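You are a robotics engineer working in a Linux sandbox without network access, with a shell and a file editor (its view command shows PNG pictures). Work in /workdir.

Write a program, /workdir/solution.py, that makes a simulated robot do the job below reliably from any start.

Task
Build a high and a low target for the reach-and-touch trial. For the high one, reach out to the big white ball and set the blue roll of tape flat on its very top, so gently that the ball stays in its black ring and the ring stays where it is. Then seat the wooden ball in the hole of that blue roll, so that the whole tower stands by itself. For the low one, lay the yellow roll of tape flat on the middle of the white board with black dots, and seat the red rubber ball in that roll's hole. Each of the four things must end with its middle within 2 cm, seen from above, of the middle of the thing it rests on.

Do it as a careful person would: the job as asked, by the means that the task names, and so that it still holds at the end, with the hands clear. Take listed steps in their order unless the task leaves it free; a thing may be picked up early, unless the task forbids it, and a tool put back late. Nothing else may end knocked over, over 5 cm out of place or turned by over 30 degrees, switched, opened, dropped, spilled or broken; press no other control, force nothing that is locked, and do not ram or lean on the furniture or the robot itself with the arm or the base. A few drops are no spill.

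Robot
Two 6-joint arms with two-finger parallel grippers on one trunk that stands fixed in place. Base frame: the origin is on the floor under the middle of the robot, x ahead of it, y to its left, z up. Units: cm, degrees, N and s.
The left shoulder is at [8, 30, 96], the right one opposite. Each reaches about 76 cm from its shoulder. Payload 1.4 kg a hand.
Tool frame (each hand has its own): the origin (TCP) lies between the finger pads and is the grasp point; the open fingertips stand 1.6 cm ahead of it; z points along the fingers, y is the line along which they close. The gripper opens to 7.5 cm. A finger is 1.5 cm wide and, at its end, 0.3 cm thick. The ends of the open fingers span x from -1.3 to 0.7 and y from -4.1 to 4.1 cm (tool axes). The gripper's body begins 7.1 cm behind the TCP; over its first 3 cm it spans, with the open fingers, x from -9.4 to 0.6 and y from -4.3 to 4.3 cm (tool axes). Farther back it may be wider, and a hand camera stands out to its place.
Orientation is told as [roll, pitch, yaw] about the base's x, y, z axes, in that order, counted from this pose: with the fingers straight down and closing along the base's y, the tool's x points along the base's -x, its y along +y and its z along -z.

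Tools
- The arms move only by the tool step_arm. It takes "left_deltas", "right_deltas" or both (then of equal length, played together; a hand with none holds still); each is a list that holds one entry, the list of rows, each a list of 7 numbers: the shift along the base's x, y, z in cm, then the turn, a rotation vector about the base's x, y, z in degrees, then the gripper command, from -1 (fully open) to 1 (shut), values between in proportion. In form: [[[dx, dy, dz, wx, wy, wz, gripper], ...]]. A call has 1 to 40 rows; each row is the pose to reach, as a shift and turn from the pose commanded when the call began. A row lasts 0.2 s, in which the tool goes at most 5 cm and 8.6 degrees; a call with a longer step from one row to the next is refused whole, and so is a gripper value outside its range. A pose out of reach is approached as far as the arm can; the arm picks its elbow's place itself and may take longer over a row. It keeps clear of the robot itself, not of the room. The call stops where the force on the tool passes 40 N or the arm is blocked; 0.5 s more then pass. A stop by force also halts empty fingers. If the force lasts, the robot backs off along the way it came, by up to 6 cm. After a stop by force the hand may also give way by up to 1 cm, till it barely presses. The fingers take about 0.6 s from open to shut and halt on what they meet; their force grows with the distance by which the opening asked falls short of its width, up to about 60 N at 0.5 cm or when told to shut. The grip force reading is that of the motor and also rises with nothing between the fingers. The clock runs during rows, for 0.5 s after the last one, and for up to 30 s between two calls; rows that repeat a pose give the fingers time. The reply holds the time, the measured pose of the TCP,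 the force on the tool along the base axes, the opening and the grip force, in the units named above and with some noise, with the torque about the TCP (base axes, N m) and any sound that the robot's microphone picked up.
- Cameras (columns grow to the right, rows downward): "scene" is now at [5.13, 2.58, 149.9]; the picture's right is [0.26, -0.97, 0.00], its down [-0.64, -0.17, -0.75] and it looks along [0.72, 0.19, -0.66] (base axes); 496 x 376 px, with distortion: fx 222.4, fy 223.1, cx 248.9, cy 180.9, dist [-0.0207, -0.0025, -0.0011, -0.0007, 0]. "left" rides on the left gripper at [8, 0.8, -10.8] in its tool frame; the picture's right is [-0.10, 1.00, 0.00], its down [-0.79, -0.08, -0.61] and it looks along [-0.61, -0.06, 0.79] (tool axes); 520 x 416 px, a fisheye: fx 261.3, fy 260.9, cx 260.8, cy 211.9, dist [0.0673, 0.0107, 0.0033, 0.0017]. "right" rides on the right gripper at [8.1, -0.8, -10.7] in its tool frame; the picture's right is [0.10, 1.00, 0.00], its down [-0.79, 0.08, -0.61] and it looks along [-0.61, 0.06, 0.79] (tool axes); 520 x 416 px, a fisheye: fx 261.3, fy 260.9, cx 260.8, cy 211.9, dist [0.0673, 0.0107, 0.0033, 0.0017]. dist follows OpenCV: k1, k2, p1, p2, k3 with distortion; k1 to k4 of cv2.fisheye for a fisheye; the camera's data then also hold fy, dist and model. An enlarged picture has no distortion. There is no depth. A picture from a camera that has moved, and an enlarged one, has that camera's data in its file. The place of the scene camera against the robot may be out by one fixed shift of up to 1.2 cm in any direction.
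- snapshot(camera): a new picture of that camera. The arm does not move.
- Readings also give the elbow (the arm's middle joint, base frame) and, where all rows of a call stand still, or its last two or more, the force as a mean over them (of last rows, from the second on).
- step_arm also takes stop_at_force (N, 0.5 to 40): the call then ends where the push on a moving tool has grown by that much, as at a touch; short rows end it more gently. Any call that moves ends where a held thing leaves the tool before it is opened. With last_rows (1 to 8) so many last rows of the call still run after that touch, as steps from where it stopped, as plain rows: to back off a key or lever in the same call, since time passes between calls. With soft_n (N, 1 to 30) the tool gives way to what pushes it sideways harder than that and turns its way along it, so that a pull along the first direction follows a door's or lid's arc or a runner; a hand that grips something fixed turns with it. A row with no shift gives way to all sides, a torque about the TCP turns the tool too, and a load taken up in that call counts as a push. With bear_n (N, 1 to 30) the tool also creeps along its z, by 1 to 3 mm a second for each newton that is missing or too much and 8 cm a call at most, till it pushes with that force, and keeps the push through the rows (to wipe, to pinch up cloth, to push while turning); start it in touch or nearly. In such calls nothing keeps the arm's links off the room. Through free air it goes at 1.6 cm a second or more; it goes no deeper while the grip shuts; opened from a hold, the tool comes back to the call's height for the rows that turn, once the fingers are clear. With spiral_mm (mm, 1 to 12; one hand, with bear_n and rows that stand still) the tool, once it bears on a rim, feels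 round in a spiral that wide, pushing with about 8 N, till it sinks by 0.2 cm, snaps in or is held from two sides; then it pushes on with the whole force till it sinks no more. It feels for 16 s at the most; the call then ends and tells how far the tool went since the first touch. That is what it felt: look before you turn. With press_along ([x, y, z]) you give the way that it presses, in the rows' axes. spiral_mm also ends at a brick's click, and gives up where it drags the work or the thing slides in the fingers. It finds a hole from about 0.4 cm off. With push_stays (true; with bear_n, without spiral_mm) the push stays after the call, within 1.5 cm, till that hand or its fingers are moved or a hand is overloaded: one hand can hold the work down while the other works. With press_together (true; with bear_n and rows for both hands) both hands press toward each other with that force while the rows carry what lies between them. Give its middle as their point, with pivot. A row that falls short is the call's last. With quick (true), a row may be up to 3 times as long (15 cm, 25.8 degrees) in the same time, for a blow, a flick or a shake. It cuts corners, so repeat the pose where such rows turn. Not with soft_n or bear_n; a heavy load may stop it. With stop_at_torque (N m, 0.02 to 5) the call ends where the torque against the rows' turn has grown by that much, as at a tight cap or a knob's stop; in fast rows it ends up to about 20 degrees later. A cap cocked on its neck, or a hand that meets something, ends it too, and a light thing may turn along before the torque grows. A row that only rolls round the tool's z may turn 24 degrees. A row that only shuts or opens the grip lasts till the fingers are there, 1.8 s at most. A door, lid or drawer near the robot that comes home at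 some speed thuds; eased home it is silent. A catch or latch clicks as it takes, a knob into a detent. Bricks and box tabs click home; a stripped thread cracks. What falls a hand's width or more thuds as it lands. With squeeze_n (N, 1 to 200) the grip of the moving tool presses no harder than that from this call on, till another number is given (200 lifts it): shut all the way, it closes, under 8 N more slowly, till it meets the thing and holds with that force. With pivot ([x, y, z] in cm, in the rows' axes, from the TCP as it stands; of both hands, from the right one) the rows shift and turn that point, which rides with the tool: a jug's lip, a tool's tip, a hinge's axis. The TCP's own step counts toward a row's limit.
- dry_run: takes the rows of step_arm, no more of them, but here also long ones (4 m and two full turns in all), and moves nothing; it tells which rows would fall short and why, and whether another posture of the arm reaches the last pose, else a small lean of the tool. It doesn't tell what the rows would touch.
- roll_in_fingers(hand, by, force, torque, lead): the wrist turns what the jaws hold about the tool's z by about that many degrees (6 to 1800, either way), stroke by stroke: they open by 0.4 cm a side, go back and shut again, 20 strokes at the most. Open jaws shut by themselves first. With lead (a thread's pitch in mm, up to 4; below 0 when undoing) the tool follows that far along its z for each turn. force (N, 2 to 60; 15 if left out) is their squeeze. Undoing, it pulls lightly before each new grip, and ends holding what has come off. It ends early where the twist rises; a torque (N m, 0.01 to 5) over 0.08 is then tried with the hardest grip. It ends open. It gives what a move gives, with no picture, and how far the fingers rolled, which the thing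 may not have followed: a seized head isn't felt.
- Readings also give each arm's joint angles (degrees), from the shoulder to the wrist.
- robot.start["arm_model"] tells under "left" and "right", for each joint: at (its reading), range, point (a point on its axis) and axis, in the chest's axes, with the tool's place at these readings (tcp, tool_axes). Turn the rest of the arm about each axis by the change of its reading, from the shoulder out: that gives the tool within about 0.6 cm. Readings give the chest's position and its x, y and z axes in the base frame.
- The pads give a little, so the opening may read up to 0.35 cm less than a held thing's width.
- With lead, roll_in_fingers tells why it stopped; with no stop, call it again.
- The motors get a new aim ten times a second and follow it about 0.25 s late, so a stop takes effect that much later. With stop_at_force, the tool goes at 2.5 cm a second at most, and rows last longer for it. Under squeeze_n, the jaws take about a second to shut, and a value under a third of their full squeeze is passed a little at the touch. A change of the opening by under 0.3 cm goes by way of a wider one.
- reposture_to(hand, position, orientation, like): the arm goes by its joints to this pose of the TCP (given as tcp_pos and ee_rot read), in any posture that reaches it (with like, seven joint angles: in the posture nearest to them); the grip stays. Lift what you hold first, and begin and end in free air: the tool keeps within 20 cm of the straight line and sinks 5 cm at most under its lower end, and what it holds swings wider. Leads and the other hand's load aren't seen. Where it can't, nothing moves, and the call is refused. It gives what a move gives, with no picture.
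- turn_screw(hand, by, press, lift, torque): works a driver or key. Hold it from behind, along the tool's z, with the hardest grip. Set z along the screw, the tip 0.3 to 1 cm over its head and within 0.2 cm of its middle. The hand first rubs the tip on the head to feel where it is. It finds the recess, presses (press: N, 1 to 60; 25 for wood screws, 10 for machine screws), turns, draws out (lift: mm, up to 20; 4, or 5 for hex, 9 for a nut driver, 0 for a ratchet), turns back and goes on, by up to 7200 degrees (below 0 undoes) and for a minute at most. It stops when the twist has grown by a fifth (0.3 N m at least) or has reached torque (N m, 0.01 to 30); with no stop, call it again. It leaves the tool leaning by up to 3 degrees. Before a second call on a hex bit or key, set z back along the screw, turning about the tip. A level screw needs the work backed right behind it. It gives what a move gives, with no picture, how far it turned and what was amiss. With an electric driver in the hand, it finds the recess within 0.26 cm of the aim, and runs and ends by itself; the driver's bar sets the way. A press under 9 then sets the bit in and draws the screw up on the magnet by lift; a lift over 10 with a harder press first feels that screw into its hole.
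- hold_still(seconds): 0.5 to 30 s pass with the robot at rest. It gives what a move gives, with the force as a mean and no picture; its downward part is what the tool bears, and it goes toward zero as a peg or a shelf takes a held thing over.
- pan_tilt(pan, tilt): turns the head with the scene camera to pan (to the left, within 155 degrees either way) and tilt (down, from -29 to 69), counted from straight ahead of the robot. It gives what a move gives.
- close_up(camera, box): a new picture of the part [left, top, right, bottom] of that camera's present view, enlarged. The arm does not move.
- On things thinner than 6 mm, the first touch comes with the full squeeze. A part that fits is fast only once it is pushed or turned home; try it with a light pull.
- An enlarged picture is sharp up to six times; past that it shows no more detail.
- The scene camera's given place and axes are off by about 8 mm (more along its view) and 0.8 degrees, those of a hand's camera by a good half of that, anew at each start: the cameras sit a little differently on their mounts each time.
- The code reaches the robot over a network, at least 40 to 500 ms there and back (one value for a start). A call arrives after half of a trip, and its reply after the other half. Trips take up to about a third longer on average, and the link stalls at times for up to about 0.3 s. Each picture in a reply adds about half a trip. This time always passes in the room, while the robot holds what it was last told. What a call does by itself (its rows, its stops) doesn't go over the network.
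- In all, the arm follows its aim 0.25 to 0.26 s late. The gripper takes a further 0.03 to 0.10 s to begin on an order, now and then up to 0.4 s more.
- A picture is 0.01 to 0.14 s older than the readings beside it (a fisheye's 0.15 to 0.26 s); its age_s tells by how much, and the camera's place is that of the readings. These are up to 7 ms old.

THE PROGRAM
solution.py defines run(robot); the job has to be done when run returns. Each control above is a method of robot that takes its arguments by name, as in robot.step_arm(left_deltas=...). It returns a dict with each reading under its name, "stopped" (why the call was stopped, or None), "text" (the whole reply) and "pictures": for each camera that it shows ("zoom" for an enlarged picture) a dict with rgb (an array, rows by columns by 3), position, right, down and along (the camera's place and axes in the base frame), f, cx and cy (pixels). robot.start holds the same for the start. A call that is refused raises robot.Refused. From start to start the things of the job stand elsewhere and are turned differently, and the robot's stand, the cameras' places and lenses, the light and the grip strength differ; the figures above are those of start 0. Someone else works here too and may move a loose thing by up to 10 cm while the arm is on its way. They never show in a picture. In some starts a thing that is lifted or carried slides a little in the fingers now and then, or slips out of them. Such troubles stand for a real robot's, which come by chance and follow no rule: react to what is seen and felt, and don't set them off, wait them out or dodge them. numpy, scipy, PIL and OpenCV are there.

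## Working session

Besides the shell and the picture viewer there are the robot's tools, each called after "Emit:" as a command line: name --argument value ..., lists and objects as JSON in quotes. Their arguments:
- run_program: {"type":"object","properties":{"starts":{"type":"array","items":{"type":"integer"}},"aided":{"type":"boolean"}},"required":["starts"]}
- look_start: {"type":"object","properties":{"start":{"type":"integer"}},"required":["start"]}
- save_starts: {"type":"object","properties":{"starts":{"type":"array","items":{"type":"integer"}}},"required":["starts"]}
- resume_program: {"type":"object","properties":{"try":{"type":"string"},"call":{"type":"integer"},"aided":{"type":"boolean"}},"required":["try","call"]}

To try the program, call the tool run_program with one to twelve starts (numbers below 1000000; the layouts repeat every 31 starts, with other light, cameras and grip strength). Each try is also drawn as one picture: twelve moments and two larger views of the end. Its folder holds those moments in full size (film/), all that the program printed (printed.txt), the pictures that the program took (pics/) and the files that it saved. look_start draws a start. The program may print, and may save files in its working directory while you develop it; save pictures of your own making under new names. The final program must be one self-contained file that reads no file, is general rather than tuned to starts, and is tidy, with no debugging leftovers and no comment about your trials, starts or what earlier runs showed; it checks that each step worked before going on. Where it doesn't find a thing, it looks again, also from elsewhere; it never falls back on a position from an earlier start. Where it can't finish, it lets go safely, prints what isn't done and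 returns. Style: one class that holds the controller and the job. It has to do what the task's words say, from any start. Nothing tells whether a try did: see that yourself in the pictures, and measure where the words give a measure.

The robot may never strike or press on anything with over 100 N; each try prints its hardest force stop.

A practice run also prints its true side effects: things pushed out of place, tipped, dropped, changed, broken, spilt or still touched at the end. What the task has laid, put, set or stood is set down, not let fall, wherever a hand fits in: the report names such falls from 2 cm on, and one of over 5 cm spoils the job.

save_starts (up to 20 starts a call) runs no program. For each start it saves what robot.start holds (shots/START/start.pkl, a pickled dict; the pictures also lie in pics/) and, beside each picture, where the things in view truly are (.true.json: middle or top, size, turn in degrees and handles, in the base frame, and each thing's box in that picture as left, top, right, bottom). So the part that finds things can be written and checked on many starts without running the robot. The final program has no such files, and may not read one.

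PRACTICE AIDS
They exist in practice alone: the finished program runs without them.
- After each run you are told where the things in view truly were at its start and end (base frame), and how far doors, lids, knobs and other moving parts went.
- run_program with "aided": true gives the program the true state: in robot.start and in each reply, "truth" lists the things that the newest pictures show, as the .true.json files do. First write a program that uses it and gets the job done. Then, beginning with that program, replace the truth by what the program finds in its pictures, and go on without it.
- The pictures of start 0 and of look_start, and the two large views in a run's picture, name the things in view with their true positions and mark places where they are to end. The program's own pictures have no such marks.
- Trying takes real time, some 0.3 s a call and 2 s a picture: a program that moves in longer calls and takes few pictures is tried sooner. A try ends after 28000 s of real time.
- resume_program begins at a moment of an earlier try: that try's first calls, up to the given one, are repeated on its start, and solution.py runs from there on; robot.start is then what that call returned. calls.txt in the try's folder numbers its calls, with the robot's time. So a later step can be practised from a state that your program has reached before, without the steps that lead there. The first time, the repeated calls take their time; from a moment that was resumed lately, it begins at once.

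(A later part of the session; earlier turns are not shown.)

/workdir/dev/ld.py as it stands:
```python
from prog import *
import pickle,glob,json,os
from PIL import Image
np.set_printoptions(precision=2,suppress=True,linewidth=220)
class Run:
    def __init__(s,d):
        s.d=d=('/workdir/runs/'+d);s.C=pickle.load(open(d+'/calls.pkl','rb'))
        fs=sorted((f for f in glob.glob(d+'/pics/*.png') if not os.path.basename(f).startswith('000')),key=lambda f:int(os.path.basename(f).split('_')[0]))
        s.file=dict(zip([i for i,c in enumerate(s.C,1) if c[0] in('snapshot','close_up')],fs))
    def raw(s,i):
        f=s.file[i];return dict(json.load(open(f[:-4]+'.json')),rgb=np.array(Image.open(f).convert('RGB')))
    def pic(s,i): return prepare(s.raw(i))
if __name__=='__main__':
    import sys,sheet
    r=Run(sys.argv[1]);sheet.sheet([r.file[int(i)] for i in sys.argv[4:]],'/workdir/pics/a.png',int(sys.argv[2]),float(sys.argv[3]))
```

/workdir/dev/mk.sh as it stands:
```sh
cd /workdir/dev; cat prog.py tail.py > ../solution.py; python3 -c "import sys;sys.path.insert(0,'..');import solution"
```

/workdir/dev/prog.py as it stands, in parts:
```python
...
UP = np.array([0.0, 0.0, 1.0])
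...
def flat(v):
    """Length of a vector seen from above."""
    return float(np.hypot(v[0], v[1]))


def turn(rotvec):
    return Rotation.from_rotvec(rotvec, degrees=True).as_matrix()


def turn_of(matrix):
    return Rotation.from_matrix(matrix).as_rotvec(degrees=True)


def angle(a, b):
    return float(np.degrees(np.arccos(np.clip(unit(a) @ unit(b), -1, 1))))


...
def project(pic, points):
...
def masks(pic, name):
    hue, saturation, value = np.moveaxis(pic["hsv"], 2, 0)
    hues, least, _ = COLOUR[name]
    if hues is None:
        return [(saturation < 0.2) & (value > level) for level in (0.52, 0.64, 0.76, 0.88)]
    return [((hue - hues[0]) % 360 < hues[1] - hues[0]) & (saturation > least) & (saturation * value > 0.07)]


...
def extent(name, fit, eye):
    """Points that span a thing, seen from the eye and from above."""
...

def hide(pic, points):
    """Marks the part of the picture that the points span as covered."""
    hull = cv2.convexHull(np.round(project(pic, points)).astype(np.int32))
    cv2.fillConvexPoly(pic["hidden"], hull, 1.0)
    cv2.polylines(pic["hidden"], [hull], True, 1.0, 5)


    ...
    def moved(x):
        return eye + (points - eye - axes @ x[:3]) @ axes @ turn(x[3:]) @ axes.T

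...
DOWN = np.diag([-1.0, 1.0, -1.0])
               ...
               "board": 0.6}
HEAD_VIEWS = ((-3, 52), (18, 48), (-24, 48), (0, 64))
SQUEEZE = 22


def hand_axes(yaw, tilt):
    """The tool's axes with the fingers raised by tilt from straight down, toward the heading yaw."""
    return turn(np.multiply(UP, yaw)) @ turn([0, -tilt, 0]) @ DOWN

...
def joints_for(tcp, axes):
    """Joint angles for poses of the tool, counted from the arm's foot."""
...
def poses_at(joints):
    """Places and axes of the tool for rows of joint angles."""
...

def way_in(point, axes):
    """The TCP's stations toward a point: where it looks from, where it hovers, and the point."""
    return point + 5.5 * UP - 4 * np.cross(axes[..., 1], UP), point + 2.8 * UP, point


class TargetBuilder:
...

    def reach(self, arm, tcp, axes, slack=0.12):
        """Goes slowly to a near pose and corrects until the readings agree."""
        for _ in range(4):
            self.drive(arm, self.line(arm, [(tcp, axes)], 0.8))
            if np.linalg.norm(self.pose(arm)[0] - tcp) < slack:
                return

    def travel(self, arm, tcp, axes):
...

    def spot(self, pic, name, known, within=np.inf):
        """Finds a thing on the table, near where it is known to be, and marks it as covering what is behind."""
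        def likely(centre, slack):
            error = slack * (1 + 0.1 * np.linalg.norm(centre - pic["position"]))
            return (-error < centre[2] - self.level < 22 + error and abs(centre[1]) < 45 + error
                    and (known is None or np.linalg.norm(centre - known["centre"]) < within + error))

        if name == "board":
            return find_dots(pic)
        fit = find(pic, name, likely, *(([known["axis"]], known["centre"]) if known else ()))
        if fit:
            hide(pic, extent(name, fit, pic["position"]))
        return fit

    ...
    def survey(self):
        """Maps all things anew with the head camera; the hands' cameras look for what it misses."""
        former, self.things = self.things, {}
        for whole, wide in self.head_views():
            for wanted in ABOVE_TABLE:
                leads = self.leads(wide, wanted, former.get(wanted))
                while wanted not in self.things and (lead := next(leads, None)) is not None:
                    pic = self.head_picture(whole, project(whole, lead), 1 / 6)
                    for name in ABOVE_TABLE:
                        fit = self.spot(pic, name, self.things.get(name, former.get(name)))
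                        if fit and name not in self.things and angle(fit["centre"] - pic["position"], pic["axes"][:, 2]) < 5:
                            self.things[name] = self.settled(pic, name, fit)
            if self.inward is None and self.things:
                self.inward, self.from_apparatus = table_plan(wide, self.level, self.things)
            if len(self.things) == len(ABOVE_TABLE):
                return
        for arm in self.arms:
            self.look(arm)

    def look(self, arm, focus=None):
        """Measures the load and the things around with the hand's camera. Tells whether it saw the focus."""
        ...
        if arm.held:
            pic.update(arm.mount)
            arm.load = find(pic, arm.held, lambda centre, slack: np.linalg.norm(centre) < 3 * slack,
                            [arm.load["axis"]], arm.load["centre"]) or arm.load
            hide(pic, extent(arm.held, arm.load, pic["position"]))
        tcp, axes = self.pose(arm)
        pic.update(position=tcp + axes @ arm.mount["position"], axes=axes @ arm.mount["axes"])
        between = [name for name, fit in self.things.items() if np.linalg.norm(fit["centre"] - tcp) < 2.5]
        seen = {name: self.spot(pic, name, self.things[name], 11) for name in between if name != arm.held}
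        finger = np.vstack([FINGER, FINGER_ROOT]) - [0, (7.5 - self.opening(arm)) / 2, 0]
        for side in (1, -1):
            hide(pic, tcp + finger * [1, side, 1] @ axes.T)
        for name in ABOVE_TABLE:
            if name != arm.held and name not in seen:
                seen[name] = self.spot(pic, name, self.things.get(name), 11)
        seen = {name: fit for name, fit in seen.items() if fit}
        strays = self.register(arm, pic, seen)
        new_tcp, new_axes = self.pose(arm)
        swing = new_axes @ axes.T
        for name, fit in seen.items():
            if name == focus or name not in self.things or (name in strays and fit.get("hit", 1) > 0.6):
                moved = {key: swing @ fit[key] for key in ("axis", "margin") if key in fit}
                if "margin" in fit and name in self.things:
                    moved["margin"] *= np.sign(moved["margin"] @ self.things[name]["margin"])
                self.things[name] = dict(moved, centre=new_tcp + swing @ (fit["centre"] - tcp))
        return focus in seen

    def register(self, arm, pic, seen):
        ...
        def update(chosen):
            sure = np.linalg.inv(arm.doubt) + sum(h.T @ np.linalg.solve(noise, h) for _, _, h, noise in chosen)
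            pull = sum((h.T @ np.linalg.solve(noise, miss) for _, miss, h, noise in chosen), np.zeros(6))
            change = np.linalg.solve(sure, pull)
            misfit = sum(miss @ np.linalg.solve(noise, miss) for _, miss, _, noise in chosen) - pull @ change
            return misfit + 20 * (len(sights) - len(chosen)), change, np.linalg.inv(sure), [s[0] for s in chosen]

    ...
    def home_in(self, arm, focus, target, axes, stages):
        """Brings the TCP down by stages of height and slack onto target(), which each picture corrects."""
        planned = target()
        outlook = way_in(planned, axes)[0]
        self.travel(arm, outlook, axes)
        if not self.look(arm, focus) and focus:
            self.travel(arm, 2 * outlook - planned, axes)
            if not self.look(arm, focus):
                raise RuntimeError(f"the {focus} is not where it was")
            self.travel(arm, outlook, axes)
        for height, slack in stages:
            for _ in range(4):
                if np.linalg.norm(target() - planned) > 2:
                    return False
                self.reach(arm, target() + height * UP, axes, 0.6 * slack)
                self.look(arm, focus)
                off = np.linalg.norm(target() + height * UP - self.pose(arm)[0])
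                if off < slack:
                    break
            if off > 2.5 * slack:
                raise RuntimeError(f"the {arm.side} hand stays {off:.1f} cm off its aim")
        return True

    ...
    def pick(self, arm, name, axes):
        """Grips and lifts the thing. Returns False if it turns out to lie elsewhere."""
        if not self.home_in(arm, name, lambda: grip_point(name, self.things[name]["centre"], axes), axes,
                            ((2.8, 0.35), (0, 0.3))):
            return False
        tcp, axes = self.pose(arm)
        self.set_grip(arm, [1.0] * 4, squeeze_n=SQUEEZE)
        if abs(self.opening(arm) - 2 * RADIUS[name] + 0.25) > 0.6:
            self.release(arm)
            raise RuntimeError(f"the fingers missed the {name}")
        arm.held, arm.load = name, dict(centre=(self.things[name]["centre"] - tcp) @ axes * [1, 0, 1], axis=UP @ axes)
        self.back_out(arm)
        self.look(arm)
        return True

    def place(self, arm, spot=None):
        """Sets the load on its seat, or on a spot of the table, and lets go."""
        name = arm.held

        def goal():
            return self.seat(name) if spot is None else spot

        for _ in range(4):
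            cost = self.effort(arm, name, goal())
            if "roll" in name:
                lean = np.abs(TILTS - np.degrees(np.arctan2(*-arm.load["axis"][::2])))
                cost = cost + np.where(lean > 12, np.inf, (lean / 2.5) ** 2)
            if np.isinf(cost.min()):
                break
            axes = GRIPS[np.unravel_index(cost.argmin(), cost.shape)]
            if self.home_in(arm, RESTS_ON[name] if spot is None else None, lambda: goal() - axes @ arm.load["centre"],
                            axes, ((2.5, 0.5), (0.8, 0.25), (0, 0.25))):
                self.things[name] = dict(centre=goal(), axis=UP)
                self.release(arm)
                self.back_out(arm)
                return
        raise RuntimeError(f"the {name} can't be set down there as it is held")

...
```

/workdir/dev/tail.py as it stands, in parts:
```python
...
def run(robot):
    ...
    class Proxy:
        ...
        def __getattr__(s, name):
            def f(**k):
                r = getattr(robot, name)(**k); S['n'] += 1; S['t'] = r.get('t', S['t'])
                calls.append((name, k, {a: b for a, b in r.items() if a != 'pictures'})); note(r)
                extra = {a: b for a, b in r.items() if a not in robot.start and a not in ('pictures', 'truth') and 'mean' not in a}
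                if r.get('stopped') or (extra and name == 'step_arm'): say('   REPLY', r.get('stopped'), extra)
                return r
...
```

```bash
cd /workdir/dev && cat > jq.py <<'E'
from prog import *
import pickle,sys
np.set_printoptions(precision=2,suppress=True,linewidth=200)
C=pickle.load(open(sys.argv[1]+'/calls.pkl','rb'))
h=sys.argv[2];foot=np.array([6,30 if h=='left' else -30,96])
def pose(r): return r[h+'_tcp_pos']-foot,Rotation.from_euler('xyz',r[h+'_ee_rot'],degrees=True).as_matrix()@DOWN
def tau(q,r):
    P,A=poses_at(q+np.vstack([np.zeros(6),np.eye(6)*.1]))
    J=np.c_[(P[1:]-P[0])/100/np.radians(.1),turn_of(A[1:]@A[0].T)/.1]
    return -J@np.r_[r.get(h+'_mean force',r[h+'_wrist_force']),r[h+'_torque']]
aim=(np.array([33.8,0,-7.55]),DOWN);q0=joints_for(*aim);a0=q0
for i,(n,k,r) in enumerate(C,1):
    if h+'_deltas' in k:
        row=np.array(k[h+'_deltas'][0][-1]);aim=(aim[0]+row[:3],turn(row[3:6])@aim[1])
        q=joints_for(*pose(r));a=joints_for(*aim)
        if int(sys.argv[3])<=i<=int(sys.argv[4]): print(i,len(k[h+'_deltas'][0]),'dcmd',(a-a0)[:5],'dq',(q-q0)[:5],'lag',(a-q)[:5],'tau',tau(q,r)[:5])
        q0,a0=q,a
E
python3 jq.py ../runs/007_start0 right 80 303; grep -v REPLY ../runs/007_start0/log.txt | grep -E "reach|ROUTE|TROUBLE" | head -30
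```

```text
80 21 dcmd [ 49.61  14.19  25.02 -83.61 -24.52] dq [ 49.03  13.68  25.03 -82.02 -23.  ] lag [ 0.71  0.71 -0.39 -1.26 -1.09] tau [ 0.07 -0.18 -1.38 -0.78 -0.1 ]
82 10 dcmd [ 1.49  7.56 -3.69 -5.03 -2.31] dq [ 1.88  7.47 -3.44 -5.25 -2.68] lag [ 0.32  0.8  -0.63 -1.04 -0.72] tau [ 0.2  -0.02 -1.35 -0.74 -0.09]
83 3 dcmd [-0.67  0.09 -0.23  0.81  0.76] dq [-0.29  0.02 -0.06 -0.26  0.1 ] lag [-0.05  0.88 -0.8   0.03 -0.06] tau [-0.21  0.51 -0.12 -0.11 -0.14]
85 8 dcmd [-0.5   3.99  3.19 -6.84  0.51] dq [-0.55  4.08  2.22 -6.32  0.4 ] lag [-0.01  0.79  0.17 -0.49  0.04] tau [-0.14  1.24  1.01  0.47 -0.06]
87 4 dcmd [0. 0. 0. 0. 0.] dq [ 0.01 -0.01 -0.06  0.17 -0.03] lag [-0.02  0.79  0.23 -0.66  0.07] tau [-0.27  0.62  0.1  -0.02 -0.11]
88 16 dcmd [ -2.31 -15.82   4.72  11.     1.96] dq [ -2.41 -14.19   5.37   9.33   1.9 ] lag [ 0.08 -0.83 -0.42  1.01  0.14] tau [-0.16 -0.57  0.96  0.58  0.16]
90 18 dcmd [ -1.13  25.13 -61.86  35.66 -17.47] dq [ -1.09  23.7  -61.65  36.65 -16.55] lag [ 0.05  0.6  -0.63  0.01 -0.78] tau [-0.46 -1.68 -3.22 -2.33 -0.19]
92 14 dcmd [  0.76  12.73 -12.32  -0.88  -0.61] dq [  0.5   12.27 -11.14  -1.45  -0.84] lag [ 0.31  1.06 -1.8   0.59 -0.55] tau [ 0.09 -1.33 -2.53 -1.98 -0.  ]
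94 6 dcmd [ 0.39  0.21  4.11 -4.12 -0.25] dq [ 0.23  0.61  2.54 -2.85 -0.13] lag [ 0.47  0.66 -0.24 -0.68 -0.67] tau [0.29 0.93 1.23 0.8  0.04]
95 3 dcmd [ 0.16 -1.56  0.6  -0.62 -0.12] dq [ 0.18 -0.16  1.1  -1.05 -0.08] lag [ 0.44 -0.74 -0.75 -0.26 -0.7 ] tau [ 0.41 -0.21  1.39  1.37  0.1 ]
96 3 dcmd [-0.07 -0.18 -1.44  1.14 -0.04] dq [ 0.07 -0.1  -1.61  1.61 -0.07] lag [ 0.31 -0.82 -0.58 -0.72 -0.67] tau [ 0.07 -1.67 -1.45 -0.76 -0.04]
97 3 dcmd [-0.25 -0.12  2.03 -1.52  0.12] dq [-0.06 -0.27  1.36 -1.4  -0.42] lag [ 0.12 -0.66  0.09 -0.84 -0.13] tau [ 0.04  0.05  1.38  1.26 -0.01]
99 4 dcmd [-0.09  1.42  1.48 -1.57  0.78] dq [-0.12  0.07  2.07 -2.44  0.61] lag [ 0.15  0.68 -0.5   0.03  0.03] tau [ 0.02  0.37 -0.16 -0.31  0.02]
101 4 dcmd [0. 0. 0. 0. 0.] dq [ 0.04 -0.03  0.11 -0.28 -0.05] lag [ 0.11  0.71 -0.61  0.31  0.08] tau [0.16 0.96 1.13 0.68 0.05]
102 16 dcmd [ -0.14 -12.96   7.47   4.28   0.06] dq [ -0.1  -11.74   7.38   4.66   0.2 ] lag [ 0.07 -0.5  -0.51 -0.07 -0.05] tau [ 0.12 -0.11  1.12  1.02  0.06]
103 5 dcmd [-0.    1.58 -6.08  5.5   0.  ] dq [ 0.03  0.13 -5.44  4.91 -0.02] lag [ 0.04  0.95 -1.15  0.52 -0.03] tau [-0.06 -1.42 -2.54 -1.86 -0.02]
104 24 dcmd [-47.29 -36.23  36.96  45.5   41.27] dq [-47.09 -35.71  36.45  45.62  41.02] lag [-0.16  0.43 -0.64  0.4   0.23] tau [-0.83 -0.43 -1.38 -0.88 -0.12]
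189 26 dcmd [ 46.86  40.62 -34.83 -55.92 -34.98] dq [ 46.36  40.69 -35.69 -55.53 -34.01] lag [ 0.34  0.36  0.22  0.01 -0.75] tau [ 0.15 -0.82 -2.35 -1.78 -0.1 ]
191 5 dcmd [ 1.01 -6.15  5.28  5.11 -7.88] dq [ 0.98 -5.33  5.65  4.44 -7.98] lag [ 0.38 -0.46 -0.15  0.67 -0.65] tau [0.09 0.25 1.82 1.5  0.01]
193 12 dcmd [  0.02  13.51 -16.41   3.16   0.15] dq [  0.12  12.2  -15.77   3.07  -0.11] lag [ 0.28  0.84 -0.8   0.76 -0.39] tau [ 0.2  -1.41 -2.83 -2.28  0.03]
194 3 dcmd [-0.21 -0.01  1.42 -0.16  0.47] dq [-0.16  0.41  0.25  0.44  0.36] lag [ 0.23  0.42  0.37  0.16 -0.28] tau [-0.11 -0.13 -0.7  -0.65 -0.05]
195 3 dcmd [ 0.2  -1.61  0.23 -1.06 -0.6 ] dq [ 0.1  -0.4   0.83 -1.13 -0.27] lag [ 0.34 -0.79 -0.23  0.22 -0.6 ] tau [0.1  0.19 1.51 1.41 0.04]
196 3 dcmd [-0.04  0.01 -1.53  1.37  0.22] dq [ 0.01 -0.12 -0.1   0.52  0.05] lag [ 0.29 -0.65 -1.66  1.07 -0.42] tau [-0.22 -2.22 -2.   -1.1  -0.05]
198 8 dcmd [ 0.02  0.64  7.53 -7.61 -0.05] dq [ 0.07 -0.34  6.51 -6.77 -0.07] lag [ 0.24  0.33 -0.64  0.23 -0.4 ] tau [0.21 1.16 1.71 1.13 0.08]
199 3 dcmd [-0.16  0.79 -0.11 -0.08  0.16] dq [-0.11  0.04  0.22 -0.16  0.11] lag [ 0.19  1.09 -0.97  0.31 -0.35] tau [-0.09  0.16 -0.61 -0.61 -0.03]
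201 4 dcmd [0. 0. 0. 0. 0.] dq [ 0.04  0.08 -0.16 -0.02 -0.03] lag [ 0.16  1.01 -0.81  0.33 -0.32] tau [ 0.01 -0.08 -0.75 -0.7   0.  ]
202 16 dcmd [ -0.15 -12.94   7.53   4.3    0.16] dq [ -0.09 -11.14   6.9    5.13   0.04] lag [ 0.09 -0.8  -0.18 -0.5  -0.2 ] tau [0.1  0.53 2.24 1.81 0.07]
204 3 dcmd [-0.15 -0.53 -0.59  0.37 -0.22] dq [-0.14 -0.45 -0.21  0.25 -0.2 ] lag [ 0.08 -0.89 -0.56 -0.38 -0.22] tau [-0.14 -0.89 -0.05  0.28 -0.02]
206 12 dcmd [  0.12  12.82 -13.4    1.61   0.04] dq [  0.07  11.07 -12.53   0.56   0.13] lag [ 0.12  0.86 -1.43  0.67 -0.31] tau [-0.1  -0.93 -1.96 -1.58 -0.01]
207 3 dcmd [-0.05  0.48 -0.28  0.54 -0.33] dq [-0.    0.5  -0.44  0.44 -0.25] lag [ 0.08  0.84 -1.27  0.76 -0.38] tau [-0.1  -0.91 -2.11 -1.72 -0.06]
209 6 dcmd [ 0.26  0.28  4.6  -4.49 -0.  ] dq [ 0.14  0.25  3.85 -3.49  0.06] lag [ 0.2   0.87 -0.52 -0.23 -0.44] tau [-0.02  0.85  0.79  0.39 -0.01]
210 3 dcmd [-0.1   0.09 -1.15 -0.25 -0.06] dq [-0.09  0.14 -0.71 -0.24 -0.01] lag [ 0.19  0.82 -0.96 -0.25 -0.49] tau [-0.07 -0.49 -0.94 -0.74 -0.03]
211 3 dcmd [ 0.14 -0.44  1.39 -0.03 -0.05] dq [ 0.1   0.1   0.51 -0.01  0.01] lag [ 0.24  0.27 -0.08 -0.27 -0.55] tau [0.29 0.94 1.05 0.64 0.09]
212 3 dcmd [-0.1  -0.99 -0.18 -0.01 -0.06] dq [-0.13 -0.2   0.67 -0.47 -0.23] lag [ 0.26 -0.52 -0.93  0.19 -0.37] tau [ 0.   -0.28  1.04  1.05  0.02]
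214 3 dcmd [ 0.19  0.2  -1.48  1.17  0.56] dq [ 0.13  0.   -0.75  0.64  0.  ] lag [ 0.32 -0.32 -1.65  0.72  0.19] tau [ 0.2  -1.88 -2.29 -1.48  0.06]
216 4 dcmd [-0.14  1.06  2.58 -2.61  0.21] dq [-0.14  0.11  0.37 -1.08  0.56] lag [ 0.32  0.62  0.55 -0.81 -0.16] tau [-0.15  1.2   0.9   0.39  0.01]
217 4 dcmd [ 0.18  0.14  1.27 -0.82 -0.77] dq [ 0.12  0.03  1.52 -1.36 -0.18] lag [ 0.37  0.72  0.3  -0.27 -0.75] tau [0.39 1.03 0.67 0.22 0.04]
219 4 dcmd [0. 0. 0. 0. 0.] dq [ 0.04  0.1  -0.03  0.02 -0.11] lag [ 0.34  0.62  0.32 -0.29 -0.65] tau [ 0.05  0.61  0.08 -0.12  0.02]
220 16 dcmd [ -0.16 -13.01   7.63   4.18   0.17] dq [ -0.02 -11.84   8.12   4.11   0.01] lag [ 0.19 -0.55 -0.17 -0.23 -0.49] tau [0.03 0.53 1.99 1.57 0.  ]
221 5 dcmd [-0.    1.55 -6.02  5.47  0.  ] dq [-0.03  0.01 -5.14  4.32 -0.07] lag [ 0.22  0.98 -1.05  0.92 -0.42] tau [ 0.04 -1.1  -2.32 -1.75  0.03]
222 25 dcmd [-47.75 -36.46  36.63  46.17  42.74] dq [-47.58 -35.61  35.77  47.06  42.09] lag [ 0.05  0.13 -0.19  0.03  0.23] tau [-0.86 -0.41 -1.32 -0.85 -0.09]
[37 22s] TROUBLE no hand can move the blue roll
[79 37s] ROUTE blue roll right yaw 30 tilt 60 spot None cpu 0.1
[83 48s]   reach [ 55.01 -17.5   90.03] err [0.05 0.   0.08] [-0.03 -0.34 -0.17] calls 2
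[85 51s]   reach [ 54.96 -17.58  87.24] err [ 0.06 -0.04  0.01] [ 0.1  -0.02 -0.23] calls 1
[92 65s]   reach [ 70.96 -22.63 100.33] err [-0.12 -0.03 -0.16] [ 0.16  0.1  -0.33] calls 1
[97 71s]   reach [ 70.94 -22.56  98.62] err [-0.01 -0.08  0.06] [-0.16 -0.15 -0.38] calls 4
[99 72s]   reach [ 70.93 -22.56  97.82] err [ 0.06 -0.05 -0.01] [ 0.13 -0.41  0.05] calls 1
[146 97s] TROUBLE no hand can move the blue roll
[188 112s] ROUTE blue roll right yaw 15 tilt 65 spot None cpu 0.1
[190 120s] ROUTE blue roll right yaw 7 tilt 60 spot None cpu 0.1
[196 129s]   reach [ 70.85 -22.56 100.91] err [-0.1   0.01 -0.21] [-0.05  0.24  0.  ] calls 4
[199 133s]   reach [ 70.84 -22.55  98.03] err [-0.05 -0.05  0.16] [ 0.04 -0.12  0.  ] calls 2
[207 145s]   reach [ 70.71 -22.75 100.8 ] err [ 0.07 -0.01  0.13] [ 0.04 -0.23 -0.15] calls 2
[212 151s]   reach [ 70.89 -22.67  99.1 ] err [-0.06 -0.15 -0.35] [ 0.    0.21 -0.31] calls 4
[214 152s]   reach [ 70.89 -22.68  99.1 ] err [-0.04  0.    0.  ] [-0.18  0.08 -0.05] calls 1
[217 155s]   reach [ 70.91 -22.68  98.3 ] err [ 0.06  0.12 -0.02] [ 0.22 -0.26  0.15] calls 2
[264 180s] TROUBLE no hand can move the blue roll
[306 195s] TROUBLE no hand can move the blue roll
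[348 210s] TROUBLE no hand can move the blue roll
[389 226s] TROUBLE no hand can move the blue roll
[430 241s] TROUBLE no hand can move the yellow roll
[472 256s] TROUBLE no hand can move the yellow roll
[513 271s] TROUBLE no hand can move the yellow roll
[555 286s] TROUBLE no hand can move the yellow roll
[597 300s] TROUBLE no hand can move the yellow roll
[639 315s] TROUBLE no hand can move the yellow roll
[681 330s] TROUBLE no hand can move the yellow roll
[722 346s] TROUBLE no hand can move the yellow roll
```

```bash
cd /workdir/dev && python3 - <<'E'
from ld import *
log=pickle.load(open('../runs/005_start0/log.pkl','rb'))
foot=np.array([6,-30,96]);h='right'
def pose(r): return r[h+'_tcp_pos']-foot,Rotation.from_euler('xyz',r[h+'_ee_rot'],degrees=True).as_matrix()@DOWN
I=[(r,t) for n,r,t in log if n=='step_arm' and t[0]=='ident' and t[1]==h][48:72]
a0=joints_for(I[-1][1][2]-foot,I[-1][1][3]);print(a0)
for r,t in I:
    a=joints_for(t[2]-foot,t[3]);q=joints_for(*pose(r))
    print((a-a0)[1:4],(q-a0)[1:4],'lag',(a-q)[1:4],np.array(r['right_tcp_pos'])-t[2],r['right_wrist_force'])
r=Run('007_start0')
X=np.array([[*c[2]['left_tcp_pos'],*c[2]['left_ee_rot'],*c[2]['left_joint angles'],*c[2]['left_wrist_force']] for c in r.C[3:] if 'left_tcp_pos' in c[2]]);print(X.std(0))
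E
```

```text
[ 7.01 34.79 64.7  -5.25  0.94  0.31]
[-1.99  1.99 -2.  ] [-1.18  1.46 -1.08] lag [-0.81  0.53 -0.92] [ 0.05  0.09 -0.78] [8.1, 1.9, 0.6]
[ 1.99 -1.99  2.  ] [ 1.03 -1.65  1.6 ] lag [ 0.96 -0.34  0.39] [-0.07 -0.19  0.91] [-9.3, -2.5, -1.2]
[-1.99  1.99 -2.  ] [-0.58  0.74 -0.98] lag [-1.41  1.25 -1.02] [ 0.29  0.12 -0.88] [9.5, 1.2, 0.2]
[-1.49  1.49 -1.5 ] [-0.56  0.98 -1.12] lag [-0.93  0.51 -0.38] [ 0.18 -0.06 -0.72] [-1.2, -0.5, -2.4]
[-0.99  0.99 -1.  ] [-0.61  1.04 -1.13] lag [-0.38 -0.05  0.14] [ 0.07 -0.09 -0.4 ] [1.4, 0.2, 0.2]
[-0.5  0.5 -0.5] [-0.58  0.95 -0.57] lag [ 0.09 -0.45  0.07] [-0.09 -0.23 -0.25] [-8.1, -1.9, -3.0]
[0. 0. 0.] [-0.54  0.87 -0.53] lag [ 0.54 -0.87  0.53] [-0.16 -0.22  0.07] [-4.1, -0.5, -0.7]
[ 0.25 -0.25  0.25] [-0.47  0.33 -0.05] lag [ 0.72 -0.57  0.3 ] [-0.14 -0.25  0.42] [-7.8, -1.9, -1.1]
[ 0.5 -0.5  0.5] [-0.43  0.38 -0.16] lag [ 0.92 -0.88  0.65] [-0.18 -0.18  0.52] [-4.8, -0.2, -1.4]
[ 0.75 -0.74  0.75] [-0.1  -0.18  0.58] lag [ 0.84 -0.56  0.17] [-0.19 -0.11  0.51] [-6.9, -1.6, -1.2]
[ 0.99 -0.99  1.  ] [ 0.26 -0.29  0.43] lag [ 0.73 -0.7   0.57] [-0.14 -0.07  0.43] [-7.4, -1.1, -1.2]
[ 1.24 -1.24  1.25] [ 0.64 -1.32  1.28] lag [ 0.61  0.07 -0.03] [-0.05  0.02  0.7 ] [4.0, -0.4, 0.7]
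[ 1.49 -1.49  1.5 ] [ 0.69 -1.37  1.57] lag [ 0.8  -0.12 -0.07] [-0.11 -0.09  0.73] [-6.4, -0.8, -0.8]
[ 1.49 -1.49  1.5 ] [ 0.81 -1.35  1.53] lag [ 0.68 -0.14 -0.03] [-0.1  -0.06  0.6 ] [-4.0, -0.9, -0.1]
[ 1.49 -1.49  1.5 ] [ 0.84 -1.38  1.55] lag [ 0.66 -0.1  -0.05] [-0.09 -0.06  0.6 ] [-4.9, -1.0, -1.0]
[ 1.99 -1.99  2.  ] [ 1.52 -2.02  2.  ] lag [ 0.47  0.03 -0.  ] [-0.   -0.21  0.54] [-5.0, -1.6, -1.1]
[ 0.99 -0.99  1.  ] [ 1.35 -1.67  1.52] lag [-0.35  0.68 -0.52] [ 0.12 -0.03 -0.03] [8.3, 0.5, 1.2]
[0. 0. 0.] [ 1.27 -0.97  0.7 ] lag [-1.27  0.97 -0.7 ] [ 0.23  0.22 -0.85] [5.8, 1.5, 1.1]
[-0.5  0.5 -0.5] [ 0.6  -0.04  0.05] lag [-1.1   0.54 -0.55] [ 0.13  0.18 -0.95] [6.5, 1.5, 0.5]
[-0.99  0.99 -1.  ] [ 0.08  0.46 -0.54] lag [-1.07  0.53 -0.46] [ 0.16  0.1  -0.9 ] [7.1, 1.7, 1.0]
[-0.99  0.99 -1.  ] [ 0.04  0.57 -0.7 ] lag [-1.03  0.42 -0.3 ] [ 0.16  0.09 -0.88] [5.2, 1.3, 1.6]
[-0.99  0.99 -1.  ] [ 0.03  0.58 -0.71] lag [-1.03  0.42 -0.29] [ 0.16  0.09 -0.88] [5.2, 1.0, -0.2]
[-1.99  1.99 -2.  ] [-1.1   1.59 -1.58] lag [-0.89  0.4  -0.42] [ 0.12  0.08 -0.78] [6.4, 0.9, 0.4]
[0. 0. 0.] [-0.76  0.74 -0.28] lag [ 0.76 -0.74  0.28] [-0.21 -0.12  0.32] [-6.9, -1.7, 0.5]
[0.02 0.03 0.02 0.13 0.08 0.07 0.06 0.11 0.   0.1  0.08 0.11 0.06 0.56 0.84 0.62]
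```

```bash
cd /workdir/dev && cat > ed.py <<'E'
def edit(*pairs,f='/workdir/dev/prog.py'):
    s=open(f).read()
    for a,b in pairs:
        assert s.count(a)==1,(s.count(a),a)
        s=s.replace(a,b)
    open(f,'w').write(s)
E
python3 - <<'E'
from ed import edit
edit(("for level in (0.52, 0.64, 0.76, 0.88)]","for level in (0.3, 0.42, 0.54, 0.68, 0.84)]"),
("(saturation < 0.2) & (value > level)","(saturation < 0.22) & (value > level)"),
("""                        if fit and name not in self.things and angle(fit["centre"] - pic["position"], pic["axes"][:, 2]) < 5:
""","""                        if fit and name not in self.things and framed(pic, extent(name, fit, pic["position"])):
"""),
('''def hide(pic, points):''','''def framed(pic, points):
    """Whether all the points lie within the picture."""
    pixels = project(pic, points)
    return bool(((pixels > 0) & (pixels < pic["hidden"].shape[::-1])).all())


def hide(pic, points):'''),
("""            error = slack * (1 + 0.1 * np.linalg.norm(centre - pic["position"]))
            return (-error < centre[2] - self.level < 22 + error and abs(centre[1]) < 45 + error
                    and (known is None or np.linalg.norm(centre - known["centre"]) < within + error))
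""","""            error = slack ** 2 * (1 + doubt * np.linalg.norm(centre - pic["position"]))
            return (-error < centre[2] - self.level < 20 + error and flat(centre - BENCH) < 45 + error
                    and (known is None or np.linalg.norm(centre - known["centre"]) < within + error))
"""),
("def spot(self, pic, name, known, within=np.inf):","def spot(self, pic, name, known, within=np.inf, doubt=0.02):"),
("self.spot(pic, name, self.things[name], 11) for","self.spot(pic, name, self.things[name], 11, 0.1) for"),
("self.spot(pic, name, self.things.get(name), 11)","self.spot(pic, name, self.things.get(name), 11, 0.1)"),
("HEAD_VIEWS = (","BENCH = np.array([55.0, 0.0, 0.0])\nHEAD_VIEWS = ("),
("""            if name == focus or name not in self.things or (name in strays and fit.get("hit", 1) > 0.6):
""","""            near = np.linalg.norm(fit["centre"] - pic["position"]) < 35 or name not in self.things
            if name == focus or (name in strays and near and fit.get("hit", 1) > 0.75):
"""),
("""        seen = {name: fit for name, fit in seen.items() if fit}
""","""        seen = {name: fit for name, fit in seen.items() if fit and fit.get("hit", 1) > (0.3 if name == focus else 0.5)}
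"""),
("""            if np.linalg.norm(self.pose(arm)[0] - tcp) < slack:
                return
""","""            if misfit(self.pose(arm)[0] - tcp, slack) < 0.8:
                return
"""),
("def reach(self, arm, tcp, axes, slack=0.12):","def reach(self, arm, tcp, axes, slack):"),
("""axes, 0.6 * slack)
                self.look(arm, focus)
                off = np.linalg.norm(target() + height * UP - self.pose(arm)[0])
                if off < slack:
                    break
            if off > 2.5 * slack:
                raise RuntimeError(f"the {arm.side} hand stays {off:.1f} cm off its aim")
""","""axes, slack)
                self.look(arm, focus)
                off = misfit(target() + height * UP - self.pose(arm)[0], slack)
                if off < 1:
                    break
            if off > 2.5:
                raise RuntimeError(f"the {arm.side} hand does not get to its aim")
"""),
("((2.8, 0.35), (0, 0.3))):","PICK_STAGES):"),
("axes, ((2.5, 0.5), (0.8, 0.25), (0, 0.25))):","axes, PLACE_STAGES):"),
("SQUEEZE = 22\n","""SQUEEZE = 22

# Stages of a descent: the height above its end, and the slack there sideways and in height.
PICK_STAGES = ((2.8, (0.35, 0.8)), (0, (0.3, 0.3)))
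PLACE_STAGES = ((2.8, (0.5, 0.8)), (1.0, (0.25, 0.5)), (0, (0.3, 0.22)))
"""),
('''def way_in(point, axes):''','''def misfit(off, slack):
    """An offset as a share of the slack, sideways or in height, whichever is more."""
    return max(flat(off) / slack[0], abs(off[2]) / slack[1])


def way_in(point, axes):'''),
("            misfit = sum(","            rest = sum("),("return misfit + 20","return rest + 20"),
("""                moved = {key: swing @ fit[key] for key in ("axis", "margin") if key in fit}
""","""                moved = {key: swing @ fit[key] for key in ("axis", "margin") if key in fit}
                if "ball" in name:
                    moved["axis"] = UP
"""),
)
edit(("and 'mean' not in a}","and 'mean' not in a and 'allow' not in a}"),f='tail.py')
E
sh mk.sh
```

```text
(no output)
```

Emit:
run_program --starts '[0,13]' --aided true

```text
start 0: the program ran to its end; ended at 205 s after 135 calls; force stops 0; side effects: none; picture: runs/008_start0/film.png
truly, at the start (base frame, cm): insulating tape middle [54.4, -17.6, 85.9], turned -99.0 degrees; white ball middle [71.0, -22.0, 90.2], turned -90.0 degrees; wooden ball middle [45.0, -7.0, 87.5], turned -90.0 degrees; insulating tape middle [53.2, 15.9, 85.9], turned -22.0 degrees; dot calibration board middle [54.0, 3.0, 85.3], turned -90.0 degrees; red ball middle [42.0, 20.0, 88.0], turned -90.0 degrees; speed dial middle [62.8, 22.0, 91.0], turned to -50.0 degrees (shut -50.0, open 50.0); touch probe middle [46.0, 53.9, 86.0], turned -90.0 degrees; touch meter switch middle [63.3, 7.8, 91.0], turned to 25.0 degrees (shut -25.0, open 25.0); rubber ball ring middle [71.0, -22.0, 85.7], turned -90.0 degrees; zero button middle [62.9, -1.5, 90.9], slid to -0.0 (shut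 0.0, open 0.4); turntable platter middle [77.5, 28.2, 90.6], turned to 0.0 degrees (shut 0.0, open 360.0); reset button middle [73.0, 48.5, 89.9], slid to -0.0 (shut 0.0, open 0.4); roll timer switch middle [72.3, 55.5, 90.0], turned to -25.0 degrees (shut -25.0, open 25.0)
truly, at the end (base frame, cm): insulating tape middle [71.2, -21.8, 95.9], turned -114.0 degrees; white ball middle [71.0, -22.0, 90.2], turned -90.0 degrees; wooden ball middle [71.3, -21.6, 98.6], turned -107.0 degrees; insulating tape middle [54.0, 2.9, 86.5], turned -53.0 degrees; dot calibration board middle [54.0, 3.0, 85.3], turned -90.0 degrees; red ball middle [54.0, 2.9, 89.9], turned -105.0 degrees; touch probe middle [46.0, 53.9, 86.0], turned -90.0 degrees; speed dial middle [62.8, 22.0, 91.0], turned to -50.0 degrees (shut -50.0, open 50.0); reset button middle [73.0, 48.5, 89.9], slid to -0.0 (shut 0.0, open 0.4)
truly, parts that move: speed dial turns from -50 (shut) to 50 (open) degrees: -50 at the start, -50 to -50 on the way, -50 at the end; touch meter switch turns from -25 (shut) to 25 (open) degrees: 25 at the start, 25 to 25 on the way, 25 at the end; zero button slides from 0 (shut) to 4 (open) mm: -0 at the start, -0 to -0 on the way, -0 at the end; turntable platter turns from 0 (shut) to 360 (open) degrees: 0 at the start, 0 to 0 on the way, 0 at the end; reset button slides from 0 (shut) to 4 (open) mm: -0 at the start, -0 to -0 on the way, -0 at the end; roll timer switch turns from -25 (shut) to 25 (open) degrees: -25 at the start, -25 to -25 on the way, -25 at the end; turntable switch turns from -25 (shut) to 25 (open) degrees: -25 at the start, -25 to -25 on the way, -25 at the end; touch meter cup slides from -1 (shut) to 6 (open) mm: 0 at the start, 0 to 0 on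 the way, 0 at the end

start 13: the program ran to its end; ended at 139 s after 146 calls; force stops 0; side effects: none; picture: runs/008_start13/film.png
truly, at the start (base frame, cm): insulating tape middle [61.5, -5.7, 85.9], turned -68.0 degrees; white ball middle [66.0, -17.0, 90.2], turned -90.0 degrees; wooden ball middle [40.0, -2.0, 87.5], turned -90.0 degrees; insulating tape middle [49.2, 21.9, 85.9], turned 56.0 degrees; dot calibration board middle [49.0, 8.0, 85.3], turned -90.0 degrees; red ball middle [37.0, 25.0, 88.0], turned -90.0 degrees; speed dial middle [57.8, 27.0, 91.0], turned to -50.0 degrees (shut -50.0, open 50.0); rubber ball ring middle [66.0, -17.0, 85.7], turned -90.0 degrees; touch meter switch middle [58.3, 12.8, 91.0], turned to 25.0 degrees (shut -25.0, open 25.0); touch probe middle [41.0, 58.9, 86.0], turned -90.0 degrees; zero button middle [57.9, 3.5, 90.9], slid to -0.0 (shut 0.0, open 0.4); turntable platter middle [72.5, 33.2, 90.6], turned to 0.0 degrees (shut 0.0, open 360.0); reset button middle [68.0, 53.5, 89.9], slid to -0.0 (shut 0.0, open 0.4)
truly, at the end (base frame, cm): insulating tape middle [61.5, -5.7, 85.9], turned -68.0 degrees; white ball middle [66.0, -17.0, 90.2], turned -90.0 degrees; wooden ball middle [40.0, -2.0, 87.5], turned -90.0 degrees; insulating tape middle [49.0, 8.1, 86.5], turned 18.0 degrees; dot calibration board middle [49.0, 8.0, 85.3], turned -90.0 degrees; red ball middle [49.0, 8.1, 89.9], turned -105.0 degrees; turntable switch middle [57.2, 42.0, 90.5], turned to -25.0 degrees (shut -25.0, open 25.0); touch probe middle [41.0, 58.9, 86.0], turned -90.0 degrees; speed dial middle [57.8, 27.0, 91.0], turned to -50.0 degrees (shut -50.0, open 50.0); reset button middle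 [68.0, 53.5, 89.9], slid to -0.0 (shut 0.0, open 0.4); roll timer switch middle [67.3, 60.5, 90.0], turned to -25.0 degrees (shut -25.0, open 25.0); touch meter switch middle [58.3, 12.8, 91.0], turned to 25.0 degrees (shut -25.0, open 25.0); turntable platter middle [72.5, 33.2, 90.6], turned to 0.0 degrees (shut 0.0, open 360.0)
truly, parts that move: speed dial turns from -50 (shut) to 50 (open) degrees: -50 at the start, -50 to -50 on the way, -50 at the end; touch meter switch turns from -25 (shut) to 25 (open) degrees: 25 at the start, 25 to 25 on the way, 25 at the end; zero button slides from 0 (shut) to 4 (open) mm: -0 at the start, -0 to -0 on the way, -0 at the end; turntable platter turns from 0 (shut) to 360 (open) degrees: 0 at the start, 0 to 0 on the way, 0 at the end; reset button slides from 0 (shut) to 4 (open) mm: -0 at the start, -0 to -0 on the way, -0 at the end; roll timer switch turns from -25 (shut) to 25 (open) degrees: -25 at the start, -25 to -25 on the way, -25 at the end; turntable switch turns from -25 (shut) to 25 (open) degrees: -25 at the start, -25 to -25 on the way, -25 at the end; touch meter cup slides from -1 (shut) to 6 (open) mm: 0 at the start, 0 to 0 on the way, 0 at the end
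Trying again: no hand can move the blue roll.
Trying again: no hand can move the blue roll.
Trying again: no hand can move the blue roll.
Trying again: no hand can move the blue roll.
Trying again: no hand can move the blue roll.
Trying again: no hand can move the blue roll.
Trying again: no hand can move the blue roll.
Trying again: no hand can move the blue roll.
Not done: the blue roll does not rest on the white ball.
Not done: the wooden ball does not rest on the blue roll.
```

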